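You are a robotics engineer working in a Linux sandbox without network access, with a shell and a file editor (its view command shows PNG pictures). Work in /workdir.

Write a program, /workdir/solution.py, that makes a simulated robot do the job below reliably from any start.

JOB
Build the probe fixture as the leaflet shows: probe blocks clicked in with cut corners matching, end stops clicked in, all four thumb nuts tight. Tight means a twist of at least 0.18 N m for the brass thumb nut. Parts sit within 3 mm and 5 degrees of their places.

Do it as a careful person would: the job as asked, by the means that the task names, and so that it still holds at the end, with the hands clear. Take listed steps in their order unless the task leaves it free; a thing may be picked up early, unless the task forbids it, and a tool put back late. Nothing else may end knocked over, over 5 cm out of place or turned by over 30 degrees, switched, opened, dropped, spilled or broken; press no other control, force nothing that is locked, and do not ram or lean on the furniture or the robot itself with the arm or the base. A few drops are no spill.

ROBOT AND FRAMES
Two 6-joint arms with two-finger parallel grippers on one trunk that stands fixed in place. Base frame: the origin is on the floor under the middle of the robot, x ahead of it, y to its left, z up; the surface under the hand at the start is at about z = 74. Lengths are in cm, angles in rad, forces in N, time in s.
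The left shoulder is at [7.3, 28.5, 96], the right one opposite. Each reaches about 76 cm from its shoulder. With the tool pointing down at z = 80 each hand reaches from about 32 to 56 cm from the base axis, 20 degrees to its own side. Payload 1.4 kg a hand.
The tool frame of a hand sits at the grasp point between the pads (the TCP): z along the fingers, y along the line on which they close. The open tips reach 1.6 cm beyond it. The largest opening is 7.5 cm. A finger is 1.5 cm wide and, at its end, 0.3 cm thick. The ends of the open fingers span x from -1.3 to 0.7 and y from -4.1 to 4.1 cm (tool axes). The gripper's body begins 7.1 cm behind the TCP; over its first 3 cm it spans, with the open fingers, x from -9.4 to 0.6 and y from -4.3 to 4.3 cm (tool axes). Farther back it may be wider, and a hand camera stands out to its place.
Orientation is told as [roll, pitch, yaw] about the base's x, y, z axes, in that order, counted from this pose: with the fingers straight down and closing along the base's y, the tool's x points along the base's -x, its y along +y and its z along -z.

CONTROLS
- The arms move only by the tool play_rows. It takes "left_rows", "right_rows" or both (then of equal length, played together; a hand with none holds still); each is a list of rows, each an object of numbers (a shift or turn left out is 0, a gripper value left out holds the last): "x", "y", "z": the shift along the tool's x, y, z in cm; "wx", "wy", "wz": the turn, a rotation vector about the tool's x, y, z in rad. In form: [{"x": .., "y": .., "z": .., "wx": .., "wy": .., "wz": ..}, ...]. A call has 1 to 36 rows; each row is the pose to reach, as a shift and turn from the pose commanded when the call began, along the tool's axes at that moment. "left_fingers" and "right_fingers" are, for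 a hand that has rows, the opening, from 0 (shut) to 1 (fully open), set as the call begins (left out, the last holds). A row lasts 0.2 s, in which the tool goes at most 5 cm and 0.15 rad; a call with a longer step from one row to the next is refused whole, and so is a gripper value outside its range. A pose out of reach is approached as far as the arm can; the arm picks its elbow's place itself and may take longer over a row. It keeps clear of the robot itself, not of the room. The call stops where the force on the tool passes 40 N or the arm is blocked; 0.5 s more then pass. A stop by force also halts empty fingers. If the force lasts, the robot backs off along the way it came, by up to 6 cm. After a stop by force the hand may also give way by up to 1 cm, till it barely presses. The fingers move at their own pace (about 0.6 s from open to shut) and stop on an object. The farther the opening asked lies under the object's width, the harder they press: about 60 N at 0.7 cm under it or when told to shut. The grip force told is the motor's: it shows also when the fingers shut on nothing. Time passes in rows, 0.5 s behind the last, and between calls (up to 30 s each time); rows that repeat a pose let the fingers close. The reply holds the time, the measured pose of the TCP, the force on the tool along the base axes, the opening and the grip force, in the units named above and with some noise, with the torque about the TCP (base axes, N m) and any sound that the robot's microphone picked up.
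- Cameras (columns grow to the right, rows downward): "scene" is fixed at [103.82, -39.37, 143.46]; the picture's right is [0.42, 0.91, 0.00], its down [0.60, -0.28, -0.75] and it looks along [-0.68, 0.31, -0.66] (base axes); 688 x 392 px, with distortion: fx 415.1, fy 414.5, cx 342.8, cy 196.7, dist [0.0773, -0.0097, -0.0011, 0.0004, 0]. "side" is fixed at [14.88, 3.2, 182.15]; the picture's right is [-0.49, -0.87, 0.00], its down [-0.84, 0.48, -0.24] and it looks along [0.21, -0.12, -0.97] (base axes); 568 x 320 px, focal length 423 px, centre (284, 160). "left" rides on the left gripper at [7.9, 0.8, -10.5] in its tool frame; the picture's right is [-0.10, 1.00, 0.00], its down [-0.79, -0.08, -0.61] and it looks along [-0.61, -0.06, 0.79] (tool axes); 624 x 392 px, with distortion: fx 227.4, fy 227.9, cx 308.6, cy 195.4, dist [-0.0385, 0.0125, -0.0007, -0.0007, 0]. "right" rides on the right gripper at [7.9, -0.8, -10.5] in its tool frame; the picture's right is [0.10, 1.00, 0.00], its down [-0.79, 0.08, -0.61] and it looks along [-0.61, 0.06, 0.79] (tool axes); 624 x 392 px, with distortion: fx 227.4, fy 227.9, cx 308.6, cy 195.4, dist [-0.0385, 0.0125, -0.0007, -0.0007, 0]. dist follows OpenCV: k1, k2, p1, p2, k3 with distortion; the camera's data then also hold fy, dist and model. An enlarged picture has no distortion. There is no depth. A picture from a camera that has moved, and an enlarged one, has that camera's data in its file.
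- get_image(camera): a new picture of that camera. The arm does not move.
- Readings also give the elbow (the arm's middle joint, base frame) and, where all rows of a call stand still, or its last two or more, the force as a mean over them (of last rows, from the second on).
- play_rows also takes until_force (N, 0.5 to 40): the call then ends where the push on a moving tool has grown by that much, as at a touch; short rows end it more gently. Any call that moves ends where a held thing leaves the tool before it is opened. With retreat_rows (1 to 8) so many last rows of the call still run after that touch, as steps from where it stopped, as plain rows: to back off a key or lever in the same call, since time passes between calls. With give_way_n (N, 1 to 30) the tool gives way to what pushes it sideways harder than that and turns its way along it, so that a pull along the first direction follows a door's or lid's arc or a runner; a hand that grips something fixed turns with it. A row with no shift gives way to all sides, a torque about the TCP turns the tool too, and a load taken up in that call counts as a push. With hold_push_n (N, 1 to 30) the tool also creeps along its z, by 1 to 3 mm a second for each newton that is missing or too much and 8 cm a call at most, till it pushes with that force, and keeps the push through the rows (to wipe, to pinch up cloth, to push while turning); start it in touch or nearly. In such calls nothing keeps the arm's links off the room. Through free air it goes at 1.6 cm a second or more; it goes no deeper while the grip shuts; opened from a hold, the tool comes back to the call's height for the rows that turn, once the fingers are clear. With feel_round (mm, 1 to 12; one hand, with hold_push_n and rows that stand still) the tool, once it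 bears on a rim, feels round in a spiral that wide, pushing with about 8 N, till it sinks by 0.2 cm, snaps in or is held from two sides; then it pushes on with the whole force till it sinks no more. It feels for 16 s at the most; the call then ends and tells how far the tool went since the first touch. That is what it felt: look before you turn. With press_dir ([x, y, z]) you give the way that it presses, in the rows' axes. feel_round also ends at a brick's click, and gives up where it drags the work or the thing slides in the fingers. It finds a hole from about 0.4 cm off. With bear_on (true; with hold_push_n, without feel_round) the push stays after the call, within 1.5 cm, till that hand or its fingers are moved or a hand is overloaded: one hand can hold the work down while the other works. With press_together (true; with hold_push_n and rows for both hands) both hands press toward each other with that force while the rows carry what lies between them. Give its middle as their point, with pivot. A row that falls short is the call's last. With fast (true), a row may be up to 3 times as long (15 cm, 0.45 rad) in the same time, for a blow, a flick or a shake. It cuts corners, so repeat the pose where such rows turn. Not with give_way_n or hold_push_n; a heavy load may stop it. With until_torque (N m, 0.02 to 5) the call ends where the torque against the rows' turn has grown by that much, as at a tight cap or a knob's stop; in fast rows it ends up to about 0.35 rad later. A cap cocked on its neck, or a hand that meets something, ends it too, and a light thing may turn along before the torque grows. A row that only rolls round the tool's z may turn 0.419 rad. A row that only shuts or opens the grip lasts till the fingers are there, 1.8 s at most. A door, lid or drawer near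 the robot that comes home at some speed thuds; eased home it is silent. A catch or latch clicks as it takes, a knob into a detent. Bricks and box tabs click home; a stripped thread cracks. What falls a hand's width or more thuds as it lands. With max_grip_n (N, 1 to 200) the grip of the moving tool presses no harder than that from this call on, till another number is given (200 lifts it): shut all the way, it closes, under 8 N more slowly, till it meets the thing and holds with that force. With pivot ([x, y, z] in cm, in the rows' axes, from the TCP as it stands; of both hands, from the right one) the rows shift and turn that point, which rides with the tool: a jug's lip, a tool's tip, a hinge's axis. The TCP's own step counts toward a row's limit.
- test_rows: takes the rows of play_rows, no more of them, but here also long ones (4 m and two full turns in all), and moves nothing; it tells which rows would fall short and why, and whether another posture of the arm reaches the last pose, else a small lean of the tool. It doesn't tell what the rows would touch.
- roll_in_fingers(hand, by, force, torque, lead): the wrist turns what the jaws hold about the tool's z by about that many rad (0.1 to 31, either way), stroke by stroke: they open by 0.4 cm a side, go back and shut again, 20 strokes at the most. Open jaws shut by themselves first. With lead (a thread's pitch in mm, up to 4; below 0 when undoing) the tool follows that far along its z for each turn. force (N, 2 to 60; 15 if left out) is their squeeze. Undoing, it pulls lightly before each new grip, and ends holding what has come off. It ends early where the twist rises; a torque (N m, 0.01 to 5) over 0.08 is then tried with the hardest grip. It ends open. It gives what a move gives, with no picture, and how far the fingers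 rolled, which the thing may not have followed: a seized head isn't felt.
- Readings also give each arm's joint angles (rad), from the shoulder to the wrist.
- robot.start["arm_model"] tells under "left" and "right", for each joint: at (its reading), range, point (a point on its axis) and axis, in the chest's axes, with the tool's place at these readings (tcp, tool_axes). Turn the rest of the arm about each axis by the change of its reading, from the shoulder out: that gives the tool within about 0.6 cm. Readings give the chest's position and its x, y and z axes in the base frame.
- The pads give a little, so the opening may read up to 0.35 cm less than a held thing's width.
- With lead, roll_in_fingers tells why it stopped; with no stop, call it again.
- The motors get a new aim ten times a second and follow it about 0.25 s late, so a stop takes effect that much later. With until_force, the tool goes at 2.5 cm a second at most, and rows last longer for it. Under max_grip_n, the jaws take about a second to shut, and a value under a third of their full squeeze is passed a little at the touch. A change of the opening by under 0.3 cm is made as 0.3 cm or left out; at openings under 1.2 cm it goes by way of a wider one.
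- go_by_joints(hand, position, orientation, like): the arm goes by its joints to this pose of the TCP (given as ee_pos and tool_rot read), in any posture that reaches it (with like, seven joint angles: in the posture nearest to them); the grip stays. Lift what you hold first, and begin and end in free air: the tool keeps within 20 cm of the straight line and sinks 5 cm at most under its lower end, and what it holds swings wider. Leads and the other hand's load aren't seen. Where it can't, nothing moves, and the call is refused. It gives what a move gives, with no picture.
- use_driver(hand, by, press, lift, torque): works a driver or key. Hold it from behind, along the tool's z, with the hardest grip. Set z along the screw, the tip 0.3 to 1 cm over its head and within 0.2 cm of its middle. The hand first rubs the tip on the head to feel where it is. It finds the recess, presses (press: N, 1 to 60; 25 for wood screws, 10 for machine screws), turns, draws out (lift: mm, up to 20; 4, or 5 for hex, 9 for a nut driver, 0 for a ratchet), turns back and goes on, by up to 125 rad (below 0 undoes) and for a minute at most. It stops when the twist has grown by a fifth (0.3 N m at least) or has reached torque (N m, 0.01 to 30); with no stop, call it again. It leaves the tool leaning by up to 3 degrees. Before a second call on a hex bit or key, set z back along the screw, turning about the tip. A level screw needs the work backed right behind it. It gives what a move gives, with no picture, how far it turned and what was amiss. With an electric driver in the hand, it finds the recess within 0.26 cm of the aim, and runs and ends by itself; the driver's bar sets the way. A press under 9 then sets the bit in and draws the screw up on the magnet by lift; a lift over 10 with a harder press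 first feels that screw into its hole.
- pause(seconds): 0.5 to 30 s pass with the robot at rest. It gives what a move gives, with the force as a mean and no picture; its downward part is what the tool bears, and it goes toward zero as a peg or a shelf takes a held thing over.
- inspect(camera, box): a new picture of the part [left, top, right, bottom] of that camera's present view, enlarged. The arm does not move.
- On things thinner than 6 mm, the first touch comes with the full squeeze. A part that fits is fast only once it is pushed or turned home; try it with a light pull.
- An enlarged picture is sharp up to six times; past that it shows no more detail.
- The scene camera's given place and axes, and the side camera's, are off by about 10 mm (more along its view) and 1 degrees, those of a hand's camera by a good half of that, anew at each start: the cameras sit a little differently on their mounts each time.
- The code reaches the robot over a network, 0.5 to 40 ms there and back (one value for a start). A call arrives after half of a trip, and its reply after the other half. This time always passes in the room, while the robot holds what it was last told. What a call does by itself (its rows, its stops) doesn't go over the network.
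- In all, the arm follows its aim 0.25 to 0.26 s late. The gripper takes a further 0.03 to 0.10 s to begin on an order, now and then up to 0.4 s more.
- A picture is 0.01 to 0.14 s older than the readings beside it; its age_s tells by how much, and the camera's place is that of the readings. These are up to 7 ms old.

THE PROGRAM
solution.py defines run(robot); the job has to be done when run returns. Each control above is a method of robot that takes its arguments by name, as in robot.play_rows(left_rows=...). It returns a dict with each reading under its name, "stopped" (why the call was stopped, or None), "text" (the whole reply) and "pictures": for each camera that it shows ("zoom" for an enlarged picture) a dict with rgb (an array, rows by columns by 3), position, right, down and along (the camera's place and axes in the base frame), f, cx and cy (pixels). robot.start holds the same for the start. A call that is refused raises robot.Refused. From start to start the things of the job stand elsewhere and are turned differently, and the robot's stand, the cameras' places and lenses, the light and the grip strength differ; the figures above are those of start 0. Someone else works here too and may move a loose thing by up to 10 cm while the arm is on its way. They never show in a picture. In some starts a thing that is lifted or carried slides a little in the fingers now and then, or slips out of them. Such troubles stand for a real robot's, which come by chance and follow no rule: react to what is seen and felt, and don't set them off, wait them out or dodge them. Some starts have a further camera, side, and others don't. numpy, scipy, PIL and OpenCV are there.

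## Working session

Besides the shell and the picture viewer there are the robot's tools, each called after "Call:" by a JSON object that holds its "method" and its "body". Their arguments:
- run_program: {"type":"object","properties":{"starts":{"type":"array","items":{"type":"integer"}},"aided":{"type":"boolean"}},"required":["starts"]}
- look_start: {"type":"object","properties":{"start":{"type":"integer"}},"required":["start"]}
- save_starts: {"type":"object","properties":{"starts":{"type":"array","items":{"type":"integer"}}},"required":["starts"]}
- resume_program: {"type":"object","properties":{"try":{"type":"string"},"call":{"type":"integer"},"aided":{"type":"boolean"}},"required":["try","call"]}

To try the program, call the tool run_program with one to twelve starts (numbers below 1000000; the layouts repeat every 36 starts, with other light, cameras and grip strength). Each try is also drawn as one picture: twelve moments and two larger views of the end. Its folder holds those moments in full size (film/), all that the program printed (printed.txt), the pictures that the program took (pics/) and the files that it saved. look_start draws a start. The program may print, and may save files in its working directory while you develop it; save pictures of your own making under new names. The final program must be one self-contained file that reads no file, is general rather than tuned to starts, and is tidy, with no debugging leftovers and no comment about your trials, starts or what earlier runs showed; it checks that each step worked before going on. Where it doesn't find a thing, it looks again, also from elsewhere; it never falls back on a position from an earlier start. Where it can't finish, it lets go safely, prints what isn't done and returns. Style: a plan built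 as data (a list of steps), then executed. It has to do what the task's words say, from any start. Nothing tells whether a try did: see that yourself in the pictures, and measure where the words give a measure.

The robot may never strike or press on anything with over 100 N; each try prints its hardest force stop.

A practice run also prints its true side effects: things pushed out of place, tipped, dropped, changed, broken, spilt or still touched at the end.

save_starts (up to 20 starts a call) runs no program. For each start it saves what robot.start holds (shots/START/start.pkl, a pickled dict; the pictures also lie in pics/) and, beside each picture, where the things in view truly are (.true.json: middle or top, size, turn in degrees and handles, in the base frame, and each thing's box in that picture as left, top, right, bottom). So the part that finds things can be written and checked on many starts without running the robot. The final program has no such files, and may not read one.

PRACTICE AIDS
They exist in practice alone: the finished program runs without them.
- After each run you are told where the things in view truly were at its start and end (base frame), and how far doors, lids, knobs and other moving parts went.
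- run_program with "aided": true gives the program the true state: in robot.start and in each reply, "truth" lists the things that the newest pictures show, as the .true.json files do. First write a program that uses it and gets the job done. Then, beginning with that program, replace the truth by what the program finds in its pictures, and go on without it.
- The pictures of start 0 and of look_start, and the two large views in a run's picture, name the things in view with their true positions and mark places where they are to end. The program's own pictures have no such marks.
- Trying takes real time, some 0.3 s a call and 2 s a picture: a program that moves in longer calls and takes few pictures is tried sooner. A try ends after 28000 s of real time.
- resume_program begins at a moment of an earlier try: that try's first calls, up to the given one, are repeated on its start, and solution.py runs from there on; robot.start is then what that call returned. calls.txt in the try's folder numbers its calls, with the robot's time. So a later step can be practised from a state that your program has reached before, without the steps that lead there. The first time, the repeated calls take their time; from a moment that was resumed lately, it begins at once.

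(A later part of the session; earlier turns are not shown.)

```bash
cd /workdir && cat src/c_vision.py src/d_arm.py
```

```text
# ---------------------------------------------------------------- pictures and shape fitting

def sample(image, uv):
    uv = np.asarray(uv, np.float32)
    grid = uv[None] if uv.ndim == 2 else uv
    out = cv2.remap(image, grid[..., 0], grid[..., 1], cv2.INTER_LINEAR, borderMode=cv2.BORDER_REPLICATE)
    return out[0] if uv.ndim == 2 else out


def camera_pose(data):
    u, _, v = np.linalg.svd(np.array([data["right"], data["down"], data["along"]], float).T)
    return pose(u @ v, data["position"])


def straightened(data):
    """A camera's picture without the distortion of its lens."""
    K = np.array([[data["f"], 0, data["cx"] - 0.5], [0, data["f"], data["cy"] - 0.5], [0, 0, 1]])
    return {**data, "rgb": cv2.undistort(data["rgb"], K, np.array(data.get("dist", np.zeros(5)), float))}


def disc(radius):
    size = 2 * max(int(round(radius)), 0) + 1
    return cv2.getStructuringElement(cv2.MORPH_ELLIPSE, (size, size))


class Picture:
    """An undistorted picture, its camera's pose T, and the pixels that the gripper hides."""

    def __init__(self, data, T):
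        self.rgb, self.T = data["rgb"], T
        self.f, self.centre = data["f"], np.array([data["cx"], data["cy"]]) - 0.5
        self.size = np.array(self.rgb.shape[1::-1])
        self.hidden = np.zeros(self.rgb.shape[:2], np.uint8)
        self.explained = self.hidden.copy()
        self.channels = {}

    def project(self, points):
        c = apply(inv(self.T), points)
        return c[..., :2] / np.maximum(c[..., 2:], 0.5) * self.f + self.centre

    def depth(self, points):
        return apply(inv(self.T), points)[..., 2]

    def rays(self, uv):
        xy = (np.asarray(uv, float) - self.centre) / self.f
        return np.concatenate([xy, np.ones_like(xy[..., :1])], -1) @ self.T[:3, :3].T

    def on_plane(self, uv, z):
        d = self.rays(uv)
        return self.T[:3, 3] + d * ((z - self.T[2, 3]) / np.minimum(d[..., 2:], -1e-3))

    def inside(self, uv, border=2):
        return ((uv > border) & (uv < self.size - 1 - border)).all(-1)

    def paint(self, solids, grow=0.0, mask=None):
        """Mask of the outlines of convex solids, grown by so many pixels."""
        mask = np.zeros_like(self.hidden) if mask is None else mask
        for solid in solids:
            solid = solid[self.depth(solid) > 1.0]
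            if len(solid) > 2:
                hull = cv2.convexHull((np.clip(self.project(solid), -6000, 6000) * 8).astype(np.int32))
                cv2.fillConvexPoly(mask, hull, 1, cv2.LINE_8, 3)
                if grow >= 0.5:
                    cv2.polylines(mask, [hull], True, 1, int(2 * grow), cv2.LINE_8, 3)
        return mask

    def closeup(self, point, span):
        """The square of this width around a point, seen head-on at a fixed number of pixels to the cm."""
        way = point - self.T[:3, 3]
        T = pose(turn_between(self.T[:3, 2], way) @ self.T[:3, :3], self.T[:3, 3])
        n, f = int(span * CLOSEUP_SCALE), CLOSEUP_SCALE * max(norm(way), 5.0)
        crop = Picture({"rgb": np.zeros((n, n, 3), np.uint8), "f": f, "cx": n / 2, "cy": n / 2}, T)
        uv = self.project(T[:3, 3] + 20 * crop.rays(np.stack(np.meshgrid(np.arange(n), np.arange(n)), -1)))
        crop.rgb = sample(cv2.GaussianBlur(self.rgb, (0, 0), max(0.35 * self.f / f, 0.1)), uv)
        crop.hidden = sample(self.hidden, uv) | ~self.inside(uv, 0)
        return crop

    def moved(self, pixels):
        """The same picture with its optical centre shifted."""
        twin = copy.copy(self)
        twin.centre = self.centre + pixels
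        return twin

    def channel(self, name):
        """A picture that is about 1 on things of the named colour and 0 elsewhere."""
        if name not in self.channels:
            if name == "rgb":
                self.channels[name] = cv2.GaussianBlur(self.rgb.astype(np.float32), (0, 0), 0.7)
            else:
                r, g, b = cv2.split(self.channel("rgb"))
                self.channels[name] = CHANNELS[name](r, g, b, np.maximum(np.maximum(r, g), b)).astype(np.float32)
        return self.channels[name]


CLOSEUP_SCALE = 30


def ramp(x, low, high):
    return np.clip((x - low) / (high - low), 0, 1)


def wiry(r, g, b, v, scale=CLOSEUP_SCALE):
    """High where a picture with so many pixels to the cm is dense with thin lines."""
    grey = (r + g + b) / 3
    high, low = (cv2.morphologyEx(grey, op, disc(0.17 * scale)) for op in (cv2.MORPH_CLOSE, cv2.MORPH_OPEN))
    contrast = (high - low) / (high + 40)
    usual = cv2.dilate(cv2.GaussianBlur(contrast, (0, 0), 0.2 * scale), np.ones((int(1.4 * scale),) * 2))
    lines = ramp(contrast / np.clip(0.6 * usual, 0.1, 0.3), 0.42, 1.0)
    lines = cv2.morphologyEx(cv2.morphologyEx(lines, cv2.MORPH_CLOSE, disc(0.3 * scale)), cv2.MORPH_OPEN, disc(0.2 * scale))
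    return cv2.GaussianBlur(lines, (0, 0), 0.04 * scale)


def blackish(r, g, b, v):
    """High where the picture is grey and much darker than the things around."""
    return ramp(v / (cv2.blur(cv2.dilate(v, np.ones((15, 15))), (61, 61)) + 10), 0.5, 0.22) \
        * ramp((v - np.minimum(np.minimum(r, g), b)) / (v + 20), 0.4, 0.25)


CHANNELS = {
    "board": lambda r, g, b, v: ramp((r - b) / (v + 20), 0.03, 0.33) * ramp((r - g) / (v + 20), 0.03, 0.14),
    "orange": lambda r, g, b, v: ramp((r - b) / (v + 20), 0.10, 0.45) * ramp((g - b) / (v + 20), 0.04, 0.11)
    * ramp((r + 50 * ramp(r, 232, 252) - g) / (v + 20), 0.08, 0.22),
    "red": lambda r, g, b, v: ramp((r - g) / (v + 20), 0.10, 0.40) * ramp((g - b) / (v + 20), 0.14, 0.07),
    "green": lambda r, g, b, v: ramp((g - np.maximum(r, b * 0.9)) / (v + 20), 0.07, 0.24),
    "blue": lambda r, g, b, v: ramp((b - (r + g) / 2) / (v + 20), 0.14, 0.34),
    "yellow": lambda r, g, b, v: ramp((g - b) / (v + 20), 0.07, 0.32) * ramp((g - r) / (v + 20), 0.14, 0.04)
    * ramp((g - b + 3) / (np.abs(r - b) + 6), 0.42, 0.55),
    "light": lambda r, g, b, v: np.minimum(np.minimum(r, g), b) / 120,
    "dark": lambda r, g, b, v: -np.log(v + 15) * 1.5,
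    "brass": lambda r, g, b, v: np.maximum(
        ramp((r - b) / (v + 20), 0.12, 0.40) * ramp((g - b) / (np.abs(r - b) + 6), 0.25, 0.45),
        ramp(g, 225, 248) * (0.5 + ramp(r - b, 5, 40) / 2)),
    "wire": wiry,
    "distant wire": functools.partial(wiry, scale=17),
    "black": blackish,
}


@dataclass
class Contour:
    """Points on a model edge with their directions; the named channel is high on their inner side."""
    points: np.ndarray
    directions: np.ndarray
    channel: str = None
    rounding: float = 0.0
    max_reach: float = 1e3
    least: float = 0.2
    glossy: bool = False    # whether glare may turn the inner side white

    def only(self, keep, **changes):
        return replace(self, points=self.points[keep], directions=self.directions[keep], **changes)


def outline(pic, T, solid, channel, step=5.0, **options):
    """The contour of a convex solid (given in the frame T) as the picture's camera sees it."""
    rays = unit(apply(inv(pic.T) @ T, solid))
    c = rays @ turn_between(UP, rays.sum(0))
    xy = c[:, :2] / np.maximum(c[:, 2:], 0.02) * 1000
    i = cv2.convexHull(xy.astype(np.float32), returnPoints=False, clockwise=False)[:, 0]
    return chain(pic, T, solid[i], solid[np.roll(i, -1)], channel, step, **options)


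def chain(pic, T, starts, ends, channel, step=5.0, **options):
    """The contour along straight pieces."""
    depth = np.maximum(pic.depth(apply(T, (starts + ends) / 2)), 8.0)
    length = norm(ends - starts) * pic.f / depth + 1e-9
    total = np.r_[0, np.cumsum(length)]
    n = int(np.clip(total[-1] / step, 14, 300))
    t = (np.arange(n) + 0.5) * total[-1] / n
    k = np.searchsorted(total, t) - 1
    along = ends[k] - starts[k]
    return Contour(starts[k] + along * ((t - total[k]) / length[k])[:, None], unit(along), channel, **options)


def peak(profile, weight):
    """Index (with fraction) and height of each row's weighted maximum."""
    k = np.argmax((profile * weight)[:, 1:-1], 1) + 1
    rows = np.arange(len(k))
    a, b, c = profile[rows, k - 1], profile[rows, k], profile[rows, k + 1]
    return k + np.clip(0.5 * (a - c) / np.minimum(a - 2 * b + c, -1e-6), -1, 1), b


def find_edges(pic, T, contour, reach, hidden):
    """Seeks the picture's edges across a contour: points, normals, places found, seen, found."""
    world = apply(T, contour.points)
    uv, depth = pic.project(world), pic.depth(world)
    tangent = unit(pic.project(world + 0.01 * contour.directions @ T[:3, :3].T) - uv)
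    normal = np.c_[tangent[:, 1], -tangent[:, 0]]
    bulge = normal * (contour.rounding * pic.f / np.maximum(depth, 1))[:, None]
    uv = uv + bulge
    pace = max(0.5, reach / 12)

    def profile(image, at, offsets):
        grid = at[:, None] + normal[:, None] * offsets[None, :, None]
        return sum(sample(image, grid + tangent[:, None] * k) for k in (-1.5, 0, 1.5)) / 3

    def colour_edge(at, offsets, weight):
        p = profile(pic.channel("rgb"), at, np.r_[offsets[0] - 0.5, offsets, offsets[-1] + 0.5])
        k, height = peak(norm(p[:, 2:] - p[:, :-2]), weight)
        return at + normal * (offsets[0] + 0.5 * k)[:, None], height

    if contour.channel:
        offsets = np.arange(-reach - 4 * pace, reach + 4.01 * pace, pace)
        p = profile(pic.channel(contour.channel), uv, offsets)
        fall = (p[:, :-6] + p[:, 1:-5] - p[:, 5:-1] - p[:, 6:]) / 2
        if contour.glossy:
            p = profile(pic.channel("rgb"), uv, offsets)
            glare = ramp(p[:, :-6].min(-1), 150, 220) * ramp((p[:, 1:-5] - p[:, 5:-1]).max(-1), 5, 40)
            fall = np.maximum(fall, 0.7 * glare)
        offsets = offsets[3:-3]
        k, height = peak(fall, 1 - 0.35 * (offsets / reach) ** 2)
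        edge, found = uv + normal * (offsets[0] + pace * k)[:, None], height > contour.least
        if reach < 6 and contour.channel != "wire":
            offsets = np.arange(-2, 2.01, 0.5)
            edge = colour_edge(edge, offsets, 1 - 0.12 * offsets ** 2)[0]
    else:
        offsets = np.arange(-reach - 0.5, reach + 0.51, 0.5)
        edge, height = colour_edge(uv, offsets, 1 - 0.3 * (offsets / reach) ** 2)
        found = height > 5
    seen = pic.inside(uv) & (depth > 4) & (sample(hidden, uv) == 0)
    return contour.points, normal, edge - bulge, seen, seen & found & pic.inside(edge) & (sample(hidden, edge) == 0)


@dataclass
class Fit:
    T: np.ndarray
    information: np.ndarray
    matched: float
    count: int
    pics: list


def fit_pose(pics, contours, T, spread, reaches, hidden=None, centre=None, play=1e-3):
    """Moves the pose T till the model's contours lie on the pictures' edges.

    spread holds the prior's deviations about `centre` (T if left out) in the model's axes, or its
    information matrix; reaches the search distances in pixels, one a round.  Each picture may
    shift by about `play` pixels.
    """
    centre = T if centre is None else centre
    prior = np.eye(6 + 2 * len(pics)) / play ** 2
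    prior[:6, :6] = np.diag(1 / np.square(spread)) if np.ndim(spread) == 1 else spread
    hidden = hidden or [pic.hidden for pic in pics]
    shifts = np.zeros((len(pics), 2))
    for reach in reaches:
        edges, seen = [], 0
        for k, (pic, mask) in enumerate(zip(pics, hidden)):
            found_here = [(np.zeros((0, 3)), np.zeros((0, 2)), np.zeros((0, 2)))]
            for contour in contours(pic, T):
                if reach <= contour.max_reach and len(contour.points):
                    points, normal, edge, visible, found = find_edges(pic.moved(shifts[k]), T, contour, reach, mask)
                    found_here.append((points[found], normal[found], edge[found]))
                    seen += visible.sum() if contour.channel else found.sum()
            edges.append([np.concatenate(column) for column in zip(*found_here)])
        if sum(len(e[0]) for e in edges) < 8:
            return Fit(T, np.zeros((6, 6)), 0.0, 0, pics)
        for scale in (reach / 2, reach / 4, reach / 5):
            rows, errors = [], []
            for k, (pic, (points, normal, edge)) in enumerate(zip(pics, edges)):
                M = inv(pic.T) @ T
                c = apply(M, points)
                xy = c[:, :2] / c[:, 2:]
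                errors.append(((xy * pic.f + pic.centre + shifts[k] - edge) * normal).sum(1))
                slope = (np.c_[normal, -(normal * xy).sum(1)] * pic.f / c[:, 2:]) @ M[:3, :3]
                rows.append(np.c_[slope, np.cross(points, slope), np.kron(np.eye(len(pics))[k], normal)])
            J, error, scale = np.concatenate(rows), np.concatenate(errors), max(scale, 0.6)
            weight = 1 / (1 + (error / scale) ** 2) ** 2 / (1.5 * scale) ** 2
            information = (J.T * weight) @ J
            state = np.r_[six(inv(centre) @ T), shifts.ravel()]
            step = np.linalg.solve(information + prior, -J.T @ (weight * error) - prior @ state)
            T, shifts = T @ motion(step[:6]), shifts + step[6:].reshape(-1, 2)
    count = int((np.abs(error + J @ step) < 1.3).sum())
    return Fit(T, information[:6, :6], count / max(seen, 1), count, [pic.moved(s) for pic, s in zip(pics, shifts)])

# ---------------------------------------------------------------- the arms

SHOULDER, UPPER_ARM, FOREARM, FOREARM_BEND, WRIST_LINK = 2.0, 26.4, 25.224, 0.24017, 7.39
WRIST_TO_TCP = np.array([4.40, 0.0, 16.64])
REAL_JOINTS = [0, 1, 3, 4, 5, 6]
FRICTION = np.array([0.15, 0.33, 0.2, 0.2, 0.27, 0.27]) * DEG
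STIFFNESS = np.array([80.0, 80.0, 80.0, 10.0, 10.0, 10.0])  # of the joints' springs, N m per rad
MAX_OPENING = 7.5
PAD = np.array([-0.05, 0.0, 0.95])  # the middle of a finger's end, in the tool's frame
ROW_KEYS = ("x", "y", "z", "wx", "wy", "wz")


def forward(q, side):
    """Tool pose, joint places and joint axes in the arm's own frame; q may hold many postures."""
    q = np.asarray(q, float)
    plane = rot_z(side * q[..., 0])
    pitch = np.cumsum(q[..., 1:4], -1)
    shoulder = SHOULDER * plane[..., 0]
    elbow = shoulder + UPPER_ARM * (plane @ rot_y(pitch[..., 0]))[..., 2]
    wrist = elbow + FOREARM * (plane @ rot_y(pitch[..., 1] - FOREARM_BEND))[..., 2]
    link = plane @ rot_y(pitch[..., 2])
    centre = wrist + WRIST_LINK * link[..., 2]
    hand = link @ rot_x(side * (q[..., 4] - math.pi / 2))
    R = hand @ rot_z(side * q[..., 5])
    places = np.stack([0 * shoulder, shoulder, elbow, wrist, centre, centre], -2)
    axes = np.stack([side * plane[..., 2]] + [plane[..., 1]] * 3 + [side * hand[..., 0], side * hand[..., 2]], -2)
    return pose(R, centre + R @ WRIST_TO_TCP), places, axes


def inverse(T, side):
    """Joint angles for tool poses in the arm's own frame; NaN where out of reach."""
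    R = T[..., :3, :3]
    centre = T[..., :3, 3] - R @ WRIST_TO_TCP
    heading = np.arctan2(centre[..., 1], centre[..., 0])
    local = rot_z(-heading) @ R
    swing = -np.arcsin(np.clip(local[..., 1, 2], -1, 1))
    pitch = np.arctan2(local[..., 0, 2], local[..., 2, 2]) % (2 * math.pi)
    rest = rot_x(-swing) @ rot_y(-pitch) @ local
    out = norm(centre[..., :2]) - SHOULDER - WRIST_LINK * np.sin(pitch)
< truncated lines 315-318 >
...n(bend), UPPER_ARM + FOREARM * np.cos(bend))
    elbow = bend + FOREARM_BEND
    return np.stack([side * heading, lean, elbow, pitch - lean - elbow, side * swing + math.pi / 2,
                     side * np.arctan2(rest[..., 1, 0], rest[..., 0, 0])], -1)


def gravity_torques(T, places, axes):
    """Rough joint torques (N m) of the links' weight."""
    hand = T[..., :3, 3] + T[..., :3, :3] @ np.array([-3.8, 0.0, -11.7])
    middles = (places[..., 1:4, :] + places[..., 2:5, :]) / 2
    links = [(1.2, middles[..., 0, :], 2), (1.0, middles[..., 1, :], 3), (0.45, middles[..., 2, :], 4), (1.2, hand, 6)]
    torque = np.zeros(axes.shape[:-1])
    for mass, middle, borne_by in links:
        lever = middle[..., None, :] - places[..., :borne_by, :]
        torque[..., :borne_by] += 0.098 * mass * np.cross(axes[..., :borne_by, :], -lever)[..., 2]
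    return torque


def twists(frame):
    """Matrix that turns a small motion in a frame's own axes into the same motion in the outer ones."""
    R, p = frame[..., :3, :3], frame[..., :3, 3]
    turn = np.concatenate([np.cross(p[..., None], R, axis=-2), R], -2)
    return np.concatenate([np.concatenate([R, 0 * R], -2), turn], -1)


def softened(information, scatter):
    """The information that is left of a measurement with this much scatter on top."""
    return np.linalg.solve(np.eye(6) + information @ scatter, information)


class ArmModel:
    """Turns joint readings into true poses, and learns how from sights of the board and the fingertips."""

    MOUNT, EYE, OFFSET, SAG, PLAY = (slice(6 * i, 6 * i + 6) for i in range(5))
    SPREAD = np.r_[3.0, 3.0, 1.5, 0.6 * DEG, 1.0 * DEG, 6 * DEG,
                   0.5, 0.5, 0.9, 0.6 * DEG, 0.6 * DEG, 0.6 * DEG,
                   np.array([1e-3, 0.7, 0.7, 2.5, 2.5, 2.5]) * DEG,
                   np.array([1e-3, 0.05, 0.1, 0.25, 0.4, 0.2]) * DEG,
                   np.array([1e-3, 1e-3, 1e-3, 0.2, 0.15, 0.15]) * DEG]
    SCATTER = np.diag(np.square([0.04, 0.04, 0.04, 0.1 * DEG, 0.1 * DEG, 0.1 * DEG]))
    FINGER_SCATTER = np.diag(np.square([0.02, 0.02, 0.03, 0.2 * DEG, 0.5 * DEG, 0.2 * DEG]))

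    def __init__(self, side, mount, eye):
        self.side, self.told_mount, self.told_eye = side, mount, eye
        self.sights, self.fingers = [], []
        self.covariance = np.diag(self.SPREAD ** 2)
        self.set(np.zeros(30))

    def set(self, x):
        self.x = x
        self.mount, self.eye = self.told_mount @ motion(x[self.MOUNT]), self.told_eye @ motion(x[self.EYE])

    def bend(self, q):
        torque = gravity_torques(*forward(q, self.side))
        return self.x[self.OFFSET] + self.x[self.SAG] * torque + self.x[self.PLAY] * np.tanh(torque / 0.08)

    def tool(self, q):
        return self.mount @ forward(q + self.bend(q), self.side)[0]

    def joints(self, T):
        """The readings at which the tool truly is at T."""
        q = inverse(inv(self.mount) @ T, self.side)
        return q - self.bend(q - self.x[self.OFFSET])

    def camera_slopes(self, q):
        """Camera poses, and how each parameter moves them (about the board's origin, in its axes)."""
        torque = gravity_torques(*forward(q, self.side))
        T, places, axes = forward(q + self.bend(q), self.side)
        camera = self.mount @ T @ self.eye
        axes = axes @ self.mount[:3, :3].T
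        joint = np.swapaxes(np.concatenate([np.cross(apply(self.mount, places), axes), axes], -1), -1, -2)
        blocks = [np.broadcast_to(twists(self.mount), joint.shape), twists(camera), joint,
                  joint * torque[..., None, :], joint * np.tanh(torque / 0.08)[..., None, :]]
        return camera, np.concatenate(blocks, -1)

    def doubt(self, q):
        """Covariance of the board's pose as it will appear to the camera at q."""
        J = self.camera_slopes(q)[1]
        return J @ self.covariance @ J.T + self.SCATTER

    def add_sight(self, q, camera, information):
        self.sights.append((q, camera, softened(information, self.SCATTER)))
        del self.sights[12:-60]
        self.learn()

    def add_fingers(self, fit):
        """Takes in the tool's pose as fitted in the camera's frame."""
        self.fingers.append(fit)
        self.learn()

    def learn(self):
        for _ in range(3):
            A, b = np.diag(self.SPREAD ** -2), -self.x / self.SPREAD ** 2
            if self.sights:
                q, seen, weight = (np.array(column) for column in zip(*self.sights))
                camera, J = self.camera_slopes(q)
                E = camera @ inv(seen)
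                error = np.c_[E[:, :3, 3], rotvec(E[:, :3, :3])]
                misfit = np.einsum("ni,nij,nj->n", error, weight, error)
                JW = np.swapaxes(J, 1, 2) @ weight / (1 + misfit / (12 + 2 * np.median(misfit)))[:, None, None]
                A, b = A + (JW @ J).sum(0), b - (JW @ error[..., None]).sum(0)[:, 0]
            for fit in self.fingers:
                J, weight = twists(self.eye), softened(fit.information, self.FINGER_SCATTER)
                A[self.EYE, self.EYE] += J.T @ weight @ J
                b[self.EYE] -= J.T @ weight @ six(self.eye @ fit.T)
            self.covariance = np.linalg.inv(A)
            self.set(self.x + self.covariance @ b)


def eased(steps):
    """Fractions of a way, one a row, that start and end gently; no step exceeds 1 / steps."""
    if steps <= 0.3:
        return np.ones(1)
    n = int(math.ceil(1.25 * steps + 1.5))
    while True:
        t = (np.arange(n) + 0.5) / n
        speed = np.minimum(1, np.minimum(t * n / 1.6, (1 - t) * n / 2.6))
        if speed.max() / speed.sum() * steps <= 1:
            return np.cumsum(speed) / speed.sum()
        n += 1


class Arm:
    """One arm with its gripper and camera.  Poses are true ones, in the board's frame."""

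    def __init__(self, robot, name, world_from_base):
        self.robot, self.name, self.side = robot, name, 1 if name == "right" else -1
        start = robot.start
        layout = start["arm_model"][name]
        self.root = shift(*(np.array(start["chest position"]) + [*layout["point"][0][:2], layout["point"][1][2]]))
        self.limits = np.array(layout["range"])[REAL_JOINTS]
        self.take(start)
        self.lens = {k: v for k, v in start["pictures"][name].items() if k != "rgb"}
        self.frame = np.array(start["pictures"][name]["rgb"].shape[1::-1])
        eye = inv(self.root @ self.read) @ camera_pose(self.lens)
        self.model = ArmModel(self.side, world_from_base @ self.root, eye)
        self.aim = self.read
        self.correction = np.eye(4)
        self.heard, self.pushing = 0, 0.0
        self.held = self.hand = None    # the part in the fingers, and its pose in the tool's frame

    def take(self, reply):
        """Stores a reply's readings."""
        self.reply = reply
        roll, pitch, yaw = reply[self.name + "_tool_rot"]
        R = rot_z(yaw) @ rot_y(pitch) @ rot_x(roll) @ TOOL_DOWN
        self.read = inv(self.root) @ pose(R, reply[self.name + "_ee_pos"])
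        q, coarse = inverse(self.read, self.side), np.array(reply[self.name + "_joint angles"])[REAL_JOINTS]
        self.q = q if np.abs(q - coarse).max() < 0.02 else coarse
        self.width = reply[self.name + "_gripper_width"]
        self.force = np.array(reply.get(self.name + "_mean force", reply[self.name + "_force"]))

    @property
    def tool(self):
        return self.correction @ self.model.tool(self.q)

    @property
    def camera(self):
        return self.tool @ self.model.eye

    @property
    def load(self):
        return None if self.held is None else apply(self.hand, self.held.kind.points)

    def joints(self, T):
        return self.model.joints(inv(self.correction) @ T)

    def slack(self, q):
        """How far postures stay from the joints' ends and from the stretched elbow; below 0 if unusable."""
        slack = np.minimum((q - self.limits[:, 0]).min(-1), (self.limits[:, 1] - q).min(-1))
        return np.nan_to_num(np.minimum(slack, (q[..., 2] - FOREARM_BEND - 0.1) / 2), nan=-1.0)

    def play(self, aims, opening=None, **options):
        """Sends the motors through these aims, one a row.  Returns why it stopped, if it did."""
        for first in range(0, len(aims), 36):
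            part = aims[first:first + 36]
            rows = [dict(zip(ROW_KEYS, six(inv(self.aim) @ T).round(5).tolist())) for T in part]
            if opening is not None:
                options[self.name + "_fingers"] = float(np.clip(opening / MAX_OPENING, 0, 1))
            self.take(self.robot.play_rows(**{self.name + "_rows": rows}, **options))
            self.aim = part[-1]
            self.heard += self.reply["text"].count("snap")
            stopped = self.reply["stopped"]
            if stopped or "hold_push_n" in options:
                log("stopped", stopped)
                self.relax()
                return stopped
        return None

    def relax(self):
        """Makes the pose that the arm has its aim, so that it presses on nothing."""
        self.aim, self.pushing, name = self.read, 0.0, self.name
        self.take(self.robot.go_by_joints(hand=name, position=self.reply[name + "_ee_pos"],
                                          orientation=self.reply[name + "_tool_rot"], like=self.reply[name + "_joint angles"]))

    def grip(self, opening, rows=1, **options):
        self.play([self.aim] * rows, opening, **options)

    def lead_for(self, q, force, point):
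        """How far the joints' aims must lie beyond q for the tool to exert a force (N) at a point."""
        _, places, axes = forward(q + self.model.bend(q), self.side)
        mount = self.correction @ self.model.mount
        moments = np.cross(np.expand_dims(point, -2) - apply(mount, places), force) / 100
        return (axes @ mount[:3, :3].T * moments).sum(-1) / STIFFNESS

    def strain(self, q, rows=3, hold=1, **options):
        """Moves the joints' aims straight to q, wherever the joints themselves are held."""
        now = inverse(self.aim, self.side)
        steps = np.abs(q - now) @ [0.6, 0.6, 0.6, 1, 1, 1] / 0.1
        way = np.linspace(now, q, int(max(rows, steps + 1)) + 1)[1:]
        return self.play(forward(np.r_[way, [q] * hold] if hold else way, self.side)[0], **options)

    def bearing(self, q, push=0.0):
        """The joints' lead with which the tool bears its load and pushes it down with so many newtons."""
        middle, weight = (PAD, 0.0) if self.held is None else (apply(self.hand, self.held.kind.middle), self.held.kind.weight)
        T = self.correction @ self.model.tool(q)
        return self.lead_for(q, UP * (weight - push), T[..., :3, 3] + T[..., :3, :3] @ middle)

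    def push(self, force):
        """Pushes straight down from where the tool stands."""
        self.pushing = force
        return self.strain(self.q + self.bearing(self.q, force), 2)

    def aims_through(self, postures, speed=1.0, push=0.0):
        """Timed aims that take the joints through the postures; they lead each joint by its friction."""
        way = np.array([self.q, *postures])
        fine = np.concatenate([np.linspace(a, b, 8, endpoint=False) for a, b in zip(way, way[1:])] + [way[-1:]])
        T = forward(fine, self.side)[0]
        steps = inv(T[:-1]) @ T[1:]
        cost = np.maximum(norm(steps[:, :3, 3]) / 3.9, norm(rotvec(steps[:, :3, :3])) / 0.12) / speed
        total = np.r_[0, np.cumsum(cost + 1e-9)]
        marks = eased(total[-1]) * total[-1]
        rows = np.stack([np.interp(marks, total, column) for column in fine.T], -1)
        lead = np.nan_to_num(inverse(self.aim, self.side) - self.q) - self.bearing(self.q, self.pushing)
        lead, self.pushing = np.clip(lead, -4 * FRICTION, 4 * FRICTION), push
        bound, aims = np.maximum(FRICTION, np.abs(lead)), []
        low, high = np.where(lead < 0, -bound, -FRICTION), np.where(lead > 0, bound, FRICTION)
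        for row, step in zip(rows, np.diff(rows, axis=0, prepend=self.q[None])):
            fade = np.exp(-np.abs(step).max() / 0.15)
            low, high = -FRICTION + (low + FRICTION) * fade, FRICTION + (high - FRICTION) * fade
            lead = np.clip(lead + 5 * step, low, high)
            aims.append(row + lead)
        return forward(np.array(aims) + self.bearing(rows, push), self.side)[0]

    def line(self, T, start=None):
        """Postures along the straight way of the tool to T."""
        start = self.tool if start is None else start
        way = six(inv(start) @ T)
        n = int(max(norm(way[:3]) / 1.5, norm(way[3:]) / 0.1)) + 1
        return self.joints(np.array([start @ motion(way * (k + 1) / n) for k in range(n)]))

    def follow(self, postures, speed=1.0, push=0.0, **options):
        if (self.slack(np.array(postures)) < 0).any():
            raise Trouble("the way is out of reach")
        return self.play(self.aims_through(postures, speed, push), **options)

    def rise(self, height, speed=0.6):
        """Lifts the tool straight up, or as far as the arm reaches."""
        way = self.line(shift(z=height) @ self.tool)
        way = way[np.cumprod(self.slack(way) > 0.005) > 0]
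        if len(way):
            self.follow(way, speed)

    def miss(self, T, point=(0.0, 0.0, 0.0)):
        """How far a point of the tool is from where the pose T has it, and the angle between the poses."""
        return apply(self.tool, point) - apply(T, point), norm(six(inv(T) @ self.tool)[3:])

    def settle(self, T, within=0.1, point=(0.0, 0.0, 0.0), tries=5):
        """Corrects the tool's pose in free air till it is near enough to T."""
        for _ in range(tries):
            away, angle = self.miss(T, point)
            if norm(away * [1, 1, 0.5]) < within and angle < 12 * DEG * within:
                return
            self.follow([self.joints(T)])

    def look(self, points=None, border=6.0, max_zoom=6.0):
        """A picture from the hand camera, enlarged to the points (the whole view if left out)."""
        low, high = np.zeros(2), self.frame.astype(float)
        if points is not None:
            c = apply(inv(self.camera), points)
            xy = np.clip(c[:, :2] / np.maximum(c[:, 2:], 1.0), -1.6, 1.6)
            r2 = (xy ** 2).sum(1, keepdims=True)
            xy = xy * (1 + self.lens["dist"][0] * r2 + self.lens["dist"][1] * r2 ** 2)
            uv = xy * self.lens["f"] + [self.lens["cx"], self.lens["cy"]]
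            a, b = np.clip(uv.min(0) - border, low, high), np.clip(uv.max(0) + border, low, high)
            half = np.maximum((b - a) / 2, self.frame / max_zoom / 2.4)
            middle = np.clip((a + b) / 2, half, high - half)
            low, high = middle - half, middle + half
        data = self.robot.inspect(camera=self.name, box=[round(float(v), 1) for v in (*low, *high)])["pictures"]["zoom"]
        pic = Picture(data, self.camera)
        pic.paint([apply(self.tool, solid) for solid in gripper_solids(self.width)],
                  pic.f * (0.008 if self.model.fingers else 0.09), pic.hidden)
        return pic
```

```bash
cd /workdir && cat src/e_room.py src/f_board.py
```

```text
# ---------------------------------------------------------------- the workplace and free moves

@dataclass(eq=False)
class Thing:
    """Something in the workplace: convex solids in its own frame, and that frame's pose."""
    name: str
    solids: list
    T: np.ndarray = None
    solid: bool = True      # False for a zone that is merely kept clear of
    marks: list = ()        # shapes, with their channels and contour options, by which a camera finds it
    fixed: bool = False     # whether it is where it is to stay

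    def placed(self):
        return [apply(self.T, solid) for solid in self.solids]

    def distance(self, points):
        """From points to the boxes (or, for round solids, cylinders) around the solids."""
        local, least = apply(inv(self.T), points), np.inf
        for solid in self.solids:
            low, high = solid.min(0), solid.max(0)
            half, p = (high - low) / 2, np.abs(local - (low + high) / 2)
            if len(solid) > 24:
                p = np.stack([norm(p[..., :2]) - half[0], p[..., 2] - half[2]], -1)
            else:
                p = p - half
            least = np.minimum(least, norm(np.maximum(p, 0)) + np.minimum(p.max(-1), 0))
        return least


def clearance(things, tools, width, load=None, cap=2.5, table=True):
    """Least gap between the things and the gripper (with a load's points) at each of the tool poses."""
    points, radii = gripper_points(width)
    if load is not None:
        points, radii = np.r_[points, load], np.r_[radii, np.zeros(len(load))]
    world = apply(tools.reshape(-1, 4, 4), points)
    bottoms = world[..., 2] - radii
    gaps = np.minimum(bottoms, cap) if table else np.full(bottoms.shape, cap)
    low, high = (world - radii[:, None]).min(1) - cap, (world + radii[:, None]).max(1) + cap
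    for thing in things:
        corners = np.concatenate(thing.placed())
        a, b = corners.min(0), corners.max(0)
        rows, columns = np.nonzero(((low < b) & (high > a)).all(1)[:, None] & (bottoms < b[2] + cap))
        near = ((np.abs(world[rows, columns, :2] - (a + b)[:2] / 2) - (b - a)[:2] / 2).max(-1) < cap + radii[columns])
        rows, columns = rows[near], columns[near]
        gaps[rows, columns] = np.minimum(gaps[rows, columns], thing.distance(world[rows, columns]) - radii[columns])
    return gaps.min(1).reshape(tools.shape[:-2])


def raised(arm, T, rise):
    """A posture above the pose T, drawn toward the shoulder as far as the reach asks for."""
    inward = unit((arm.model.mount[:3, 3] - T[:3, 3]) * [1, 1, 0])
    q = arm.joints(np.array([shift(*(UP * rise + inward * rise * k)) @ T for k in (0, 0.3, 0.6, 1, 1.5, -0.4)]))
    return q[np.argmax(arm.slack(q) > 0.02)]


def route(arm, things, T, width, load=None, start=None):
    """Postures of a free way to the pose T, from where the arm is or from the pose `start`."""
    start = arm.tool if start is None else start
    first, last = arm.joints(start), arm.joints(T)
    ends = np.maximum(clearance(things, np.array([start, T]), width, load), 0)
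    best = (-0.25, None)
    for up, down in ((0, 0), (3, 0), (0, 3), (3, 3), (7, 2), (2, 7), (7, 7), (12, 4), (4, 12), (12, 12), (18, 18)):
        way = [first] + [raised(arm, P, rise) for P, rise in ((start, up), (T, down)) if rise] + [last]
        if (arm.slack(np.array(way[1:])) < 0).any():
            continue
        counts = [int(np.abs(b - a).max() / 0.035) + 3 for a, b in zip(way, way[1:])]
        tools = arm.model.tool(np.concatenate([np.linspace(a, b, n) for a, b, n in zip(way, way[1:], counts)]))
        tools = arm.correction @ tools
        steps = inv(tools[:-1]) @ tools[1:]
        gone = np.r_[0, np.cumsum(norm(steps[:, :3, 3]) + 5 * norm(rotvec(steps[:, :3, :3])))]
        need = np.minimum(np.minimum(ends[0] + 0.12 * gone, ends[1] + 0.12 * (gone[-1] - gone)), 2.0)
        spare = (clearance(things, tools, width, load) - need).min()
        if spare > -0.05:
            return way[1:]
        best = max(best, (spare, way[1:]), key=lambda option: option[0])
    if best[1] is None:
        raise Trouble("no free way found")
    return best[1]


def tool_turn(yaw, pitch=0.0, roll=0.0):
    """The tool's axes; with a pitch above 0 the fingers point away from the camera's side."""
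    return rot_z(yaw) @ rot_y(-np.asarray(pitch)) @ rot_x(roll) @ TOOL_DOWN


def viewpoints(arm, things, target, near, far, rng, margin=2.5, band=(-0.5, -0.17), lean=0.4, steepness=(0.0, 1.0)):
    """Free tool poses, and their postures, from which the camera sees the target in this band of its picture."""
    n = 3000
    heading = math.atan2(*(target - arm.model.mount[:3, 3])[1::-1])
    R = tool_turn(heading + rng.uniform(-2, 2, n), rng.normal(0.1, lean, n), rng.normal(0, 0.3, n))
    rays = unit(np.c_[rng.uniform(-0.6, 0.6, n), rng.uniform(*band, n), np.ones(n)])
    seen_at = apply(arm.model.eye, rays * rng.uniform(near, far, (n, 1)))
    T = pose(R, target - (R @ seen_at[..., None])[..., 0])
    q = arm.joints(T)
    steep = unit((T @ arm.model.eye)[:, :3, 3] - target)[:, 2]
    keep = np.flatnonzero((arm.slack(q) > 0.12) & (T[:, 2, 3] > margin + 1) & (steep > steepness[0]) & (steep < steepness[1]))[:160]
    if not len(keep):
        return T[keep], q[keep]
    keep = keep[clearance(things, T[keep], MAX_OPENING, None, margin + 0.1) > margin]
    return T[keep], q[keep]


# ---------------------------------------------------------------- finding the board, calibrating the arms

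def top_view(pic, channel, z, xs, ys):
    """A picture's channel laid onto a level grid, and where on the grid the picture shows anything."""
    grid = np.stack(np.meshgrid(xs, ys, [z], indexing="ij"), -1)[:, :, 0]
    uv = pic.project(grid)
    seen = pic.inside(uv) & (pic.depth(grid) > 4) & (sample(pic.hidden, uv) == 0)
    return sample(pic.channel(channel), uv), seen


def spot(pics, channel, z, pattern, middle, span, yaws=(0.0,)):
    """The pose near a middle at which a pattern of weighted rectangles best matches the pictures' top views."""
    cell, rim = 0.4, 60
    xs, ys = (m + cell * np.arange(-int(s / cell) - rim, int(s / cell) + rim + 1) for m, s in zip(middle, span))
    total = np.zeros((len(xs), len(ys)), np.float32)
    for pic in pics:
        value, seen = top_view(pic, channel, z, xs, ys)
        if seen.sum() > 200:
            total += np.clip(value - np.median(value[seen]), -0.6, 1.2) * seen
    grid = np.stack(np.meshgrid(*[cell * np.arange(-rim, rim + 1)] * 2, [0], indexing="ij"), -1)[:, :, 0]
    results = []
    for yaw in yaws:
        local, kernel = grid @ rot_z(yaw), np.zeros(grid.shape[:2], np.float32)
        for size_x, size_y, x, weight in pattern:
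            inside = np.clip(([size_x / 2, size_y / 2] - np.abs(local[..., :2] - [x, 0])) / cell + 0.5, 0, 1).prod(-1)
            kernel += (weight - kernel) * inside
        _, score, _, (j, i) = cv2.minMaxLoc(cv2.matchTemplate(total, kernel, cv2.TM_CCORR))
        results.append((score, pose(rot_z(yaw), (xs[i + rim], ys[j + rim], 0))))
    return max(results, key=lambda result: result[0])[1]


SMALL_TURNS = np.arange(-15, 16, 3) * DEG
BOARD_PATTERN = [(21, 28, 0, -1), (16, 23, 0, 1)]
TRAY_PATTERN = [(26, 26, 0, -1), (22.6, 22.6, 0, 1), (16, 16, 0, 0.2)]
PLATE_PATTERN = [(18, 25, 0, 0.5), (14.6, 21.4, 0, -0.7), (2.6, 7.8, -3.3, 0), (2.6, 7.8, 3.3, 0), (1.6, 7, 0, 4)]


BASE_MARKS = ([(BOARD, "board", {})] + [(solid, "dark", dict(max_reach=8, least=0.4)) for solid in BASE[1:5]]
              + [(ring(0.66, BOARD_TOP + 0.04, at), "light", dict(step=2.5, max_reach=3, least=0.1)) for at in DOTS])
TRAY_MARKS = [(TRAY[0], "dark", dict(least=0.25))]
PLATE_MARKS = ([(PLATE[0][4:], "light", dict(least=0.08)), (PLATE[1], "dark", dict(least=0.4))]
               + [(box(2.6, 7.8, PLATE_TOP, PLATE_TOP, (x, 0)), "dark", dict(least=0.15)) for x in (-3.3, 3.3)]
               + [(ring(0.46, PLATE_TOP, at), "dark", dict(step=2.5, max_reach=5, least=0.15)) for at in POSTS])


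def visible_marks(pic, marked, things, grow):
    """Contours of some things' marks (in the board's frame), without the bits that any of the things hide."""
    contours = []
    for owner in marked:
        for solid, channel, options in owner.marks:
            contour = outline(pic, np.eye(4), apply(owner.T, solid), channel, **options)
            contours.append((owner, contour.only(pic.inside(pic.project(contour.points), -40) & (pic.depth(contour.points) > 3))))
    points = np.concatenate([contour.points for _, contour in contours])
    owners = np.concatenate([np.full(len(contour.points), id(owner)) for owner, contour in contours])
    hidden = np.zeros(len(points), bool)
    for thing in (thing for thing in things if thing.solid):
        eye, local = apply(inv(thing.T), pic.T[:3, 3]), apply(inv(thing.T), points)
        for solid, placed in zip(thing.solids, thing.placed()):
            hull = Hull.of(solid)
            ask = (points[:, 2] < placed[:, 2].max() - 0.1) & ~hidden
            ask &= (owners != id(thing)) | ((local @ hull.planes[:, :3].T + hull.planes[:, 3]).max(1) > grow + 0.05)
            hidden[ask] = hull.hides(eye, local[ask], grow)
    ends = np.cumsum([len(contour.points) for _, contour in contours])
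    return [contour.only(~part) for (_, contour), part in zip(contours, np.split(hidden, ends))]


def fit_marks(pics, marked, things, prior, blur, start=np.eye(4)):
    """The motion, by about `blur` cm, that puts some things' marks where the pictures show them."""
    contours = {id(pic.rgb): visible_marks(pic, marked, things, min(blur + 0.1, 0.45)) for pic in pics}
    scale = np.mean([0.85 * pic.f / max(pic.T[2, 3] - marked[0].T[2, 3], 9.0) for pic in pics])
    widest = np.clip((3 * min(blur, 0.7) + 0.25) * scale, 5, 40)
    return fit_pose(pics, lambda pic, T: contours[id(pic.rgb)], start, prior, [*np.geomspace(widest, 2.5, 5), 2, 2],
                    centre=np.eye(4))


def locate(arm, q, pic, marked, things, learn=True):
    """Corrects the pose of a picture taken at the posture q by the marks that it shows, if it shows enough."""
    doubt = arm.model.doubt(q)
    blur = math.sqrt(np.trace(doubt[:3, :3]) + 100 * np.trace(doubt[3:, 3:]))
    starts = [np.eye(4)] + [shift(z=z) @ spot([pic], "board", BOARD_TOP + z, BOARD_PATTERN, (0, 0), (8, 8), SMALL_TURNS)
                            for z in (-3, 0, 3) if blur > 0.8]
    fit = max((fit_marks([pic], marked, things, np.linalg.inv(9 * doubt), blur, start) for start in starts),
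              key=lambda fit: fit.count)
    log("marks", arm.name, round(blur, 2), round(fit.matched, 2), fit.count, (six(fit.T) * [10, 10, 10, 57, 57, 57]).round(1))
    if fit.matched < (0.78 if blur > 0.45 else 0.6) or fit.count < 50:
        return None
    pic.T = inv(fit.T) @ pic.T
    if learn:
        arm.model.add_sight(q, pic.T, fit.information)
    return fit


def refit(thing, pics, things, prior, blur):
    """The pose of a thing with marks as pictures show it, given a prior's information in its own axes; and the fit."""
    back = np.linalg.inv(twists(thing.T))
    fit = fit_marks(pics, [thing], things, back.T @ prior @ back, blur)
    log("refit", thing.name, round(fit.matched, 2), fit.count, six(fit.T @ thing.T) * [1, 1, 1, 57, 57, 57])
    return fit.T @ thing.T, fit


def find_leaflet(pics):
    """The pose at which the pictures best show the leaflet's lower and side edges as the rim of white paper."""
    wide, high = np.ptp(LEAFLET, axis=0)[1:]
    t = np.linspace(0.03, 0.97, 12)
    rim = np.concatenate([np.c_[0 * t - 0.3, y + 0 * t, z * t] for y, z in (((t - 0.5) * wide, 0), (wide / 2, high), (-wide / 2, high))])
    inward = np.repeat([[0, 0, 1], [0, -1, 0], [0, 1, 0]], len(t), 0)
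    best, steps = np.array([15.0, 0.0, 0.0]), np.array([0.8, 1.0, 2 * DEG])
    for n, gap in ((8, 0.9), (3, 0.4)):
        grid = best + steps * np.array(list(itertools.product(range(-n, n + 1), repeat=3)))
        T = pose(rot_z(grid[:, 2]) @ rot_y(LEAFLET_LEAN), grid * [1, 1, 0])
        inner, outer, score = apply(T, rim + gap * inward), apply(T, rim - gap * inward), 0
        for pic in pics:
            a, b = pic.project(inner), pic.project(outer)
            seen = pic.inside(a) & pic.inside(b) & (pic.depth(inner) > 4) & (sample(pic.hidden, a) + sample(pic.hidden, b) == 0)
            paper, beyond = sample(pic.channel("rgb"), a), sample(pic.channel("rgb"), b)
            white = ramp(paper.min(-1) / np.percentile(pic.rgb[::8, ::8].min(-1), 97), 0.45, 0.7)
            score = score + (seen * (white * ramp((paper - beyond).max(-1), 3, 25) - 0.25)).sum(1)
        best, steps = grid[score.argmax()], steps / 3
    return T[score.argmax()]


def sight_fingers(arm):
    """Fits the fingers' ends in a new picture, which tells the arm how its camera is mounted."""
    rims = [((FINGER_RIM + [0, arm.width / 2, 0]) * [1, side, 1])[::-side] for side in (-1, 1)]

    def contours(pic, T):
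        return [chain(pic, T, rim[:-1], rim[1:], "dark", 3.0, least=0.25) for rim in rims]

    pic = arm.look(apply(arm.tool, np.concatenate(rims)), 12 if arm.model.fingers else 25)
    pic.T, pic.hidden = np.eye(4), 0 * pic.hidden
    spread = [0.6, 0.6, 0.9, DEG, DEG, DEG]
    widest = pic.f * (0.012 if arm.model.fingers else 0.075)
    fit = fit_pose([pic], contours, inv(arm.model.eye), spread, [*np.geomspace(widest, 2.5, 6), 2, 2])
    log("fingers", arm.name, arm.width, round(fit.matched, 2), fit.count, (six(arm.model.eye @ fit.T) * [10, 10, 10, 57, 57, 57]).round(1))
    if fit.matched > 0.5 and fit.count > 30:
        arm.model.add_fingers(fit)
        return True
    return False


def calibrate(arm, things, rng, count):
    """Looks at the board from postures that tell the most about the arm, till it has so many sights."""
    model, pics, misses = arm.model, [], 0
    typical = np.diag(np.square([0.1, 0.1, 0.1, 0.25 * DEG, 0.25 * DEG, 0.15 * DEG]))
    for _ in range(4 * count):
        if len(model.sights) >= count:
            return pics
        if misses >= 3:
            model.sights, pics, misses = [], [], 0
            model.learn()
        early = len(model.sights) < 2
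        tools, q = viewpoints(arm, things, BOARD_TOP * UP, 28 if early else 21, 38, rng, 6.0 if early else 3.0,
                              steepness=(0.8 if early else 0.55, 1))
        corners = apply(inv(tools @ model.eye), BOARD)
        slopes = corners[..., :2] / np.maximum(corners[..., 2:], 1.0)
        shown = ((np.abs(slopes[..., 0]) < 1.3) & (slopes[..., 1] > -0.82) & (slopes[..., 1] < 0.1)).mean(-1)
        J = model.camera_slopes(q)[1]
        gain = np.linalg.slogdet(J @ model.covariance @ np.swapaxes(J, 1, 2) + typical)[1] - np.linalg.slogdet(typical)[1]
        worth = (1 if early else gain) / (2 + np.abs(q - arm.q).max(-1)) * shown ** 2
        arm.follow(route(arm, things, tools[np.argmax(worth)], arm.width))
        pic = arm.look(BOARD if len(model.sights) > 3 else None, 10)
        found = locate(arm, arm.q, pic, [thing for thing in things if thing.name == "base"], things)
        pics, misses = (pics + [pic], 0) if found else (pics, misses + 1)
    raise Trouble("the board could not be seen well enough")
```

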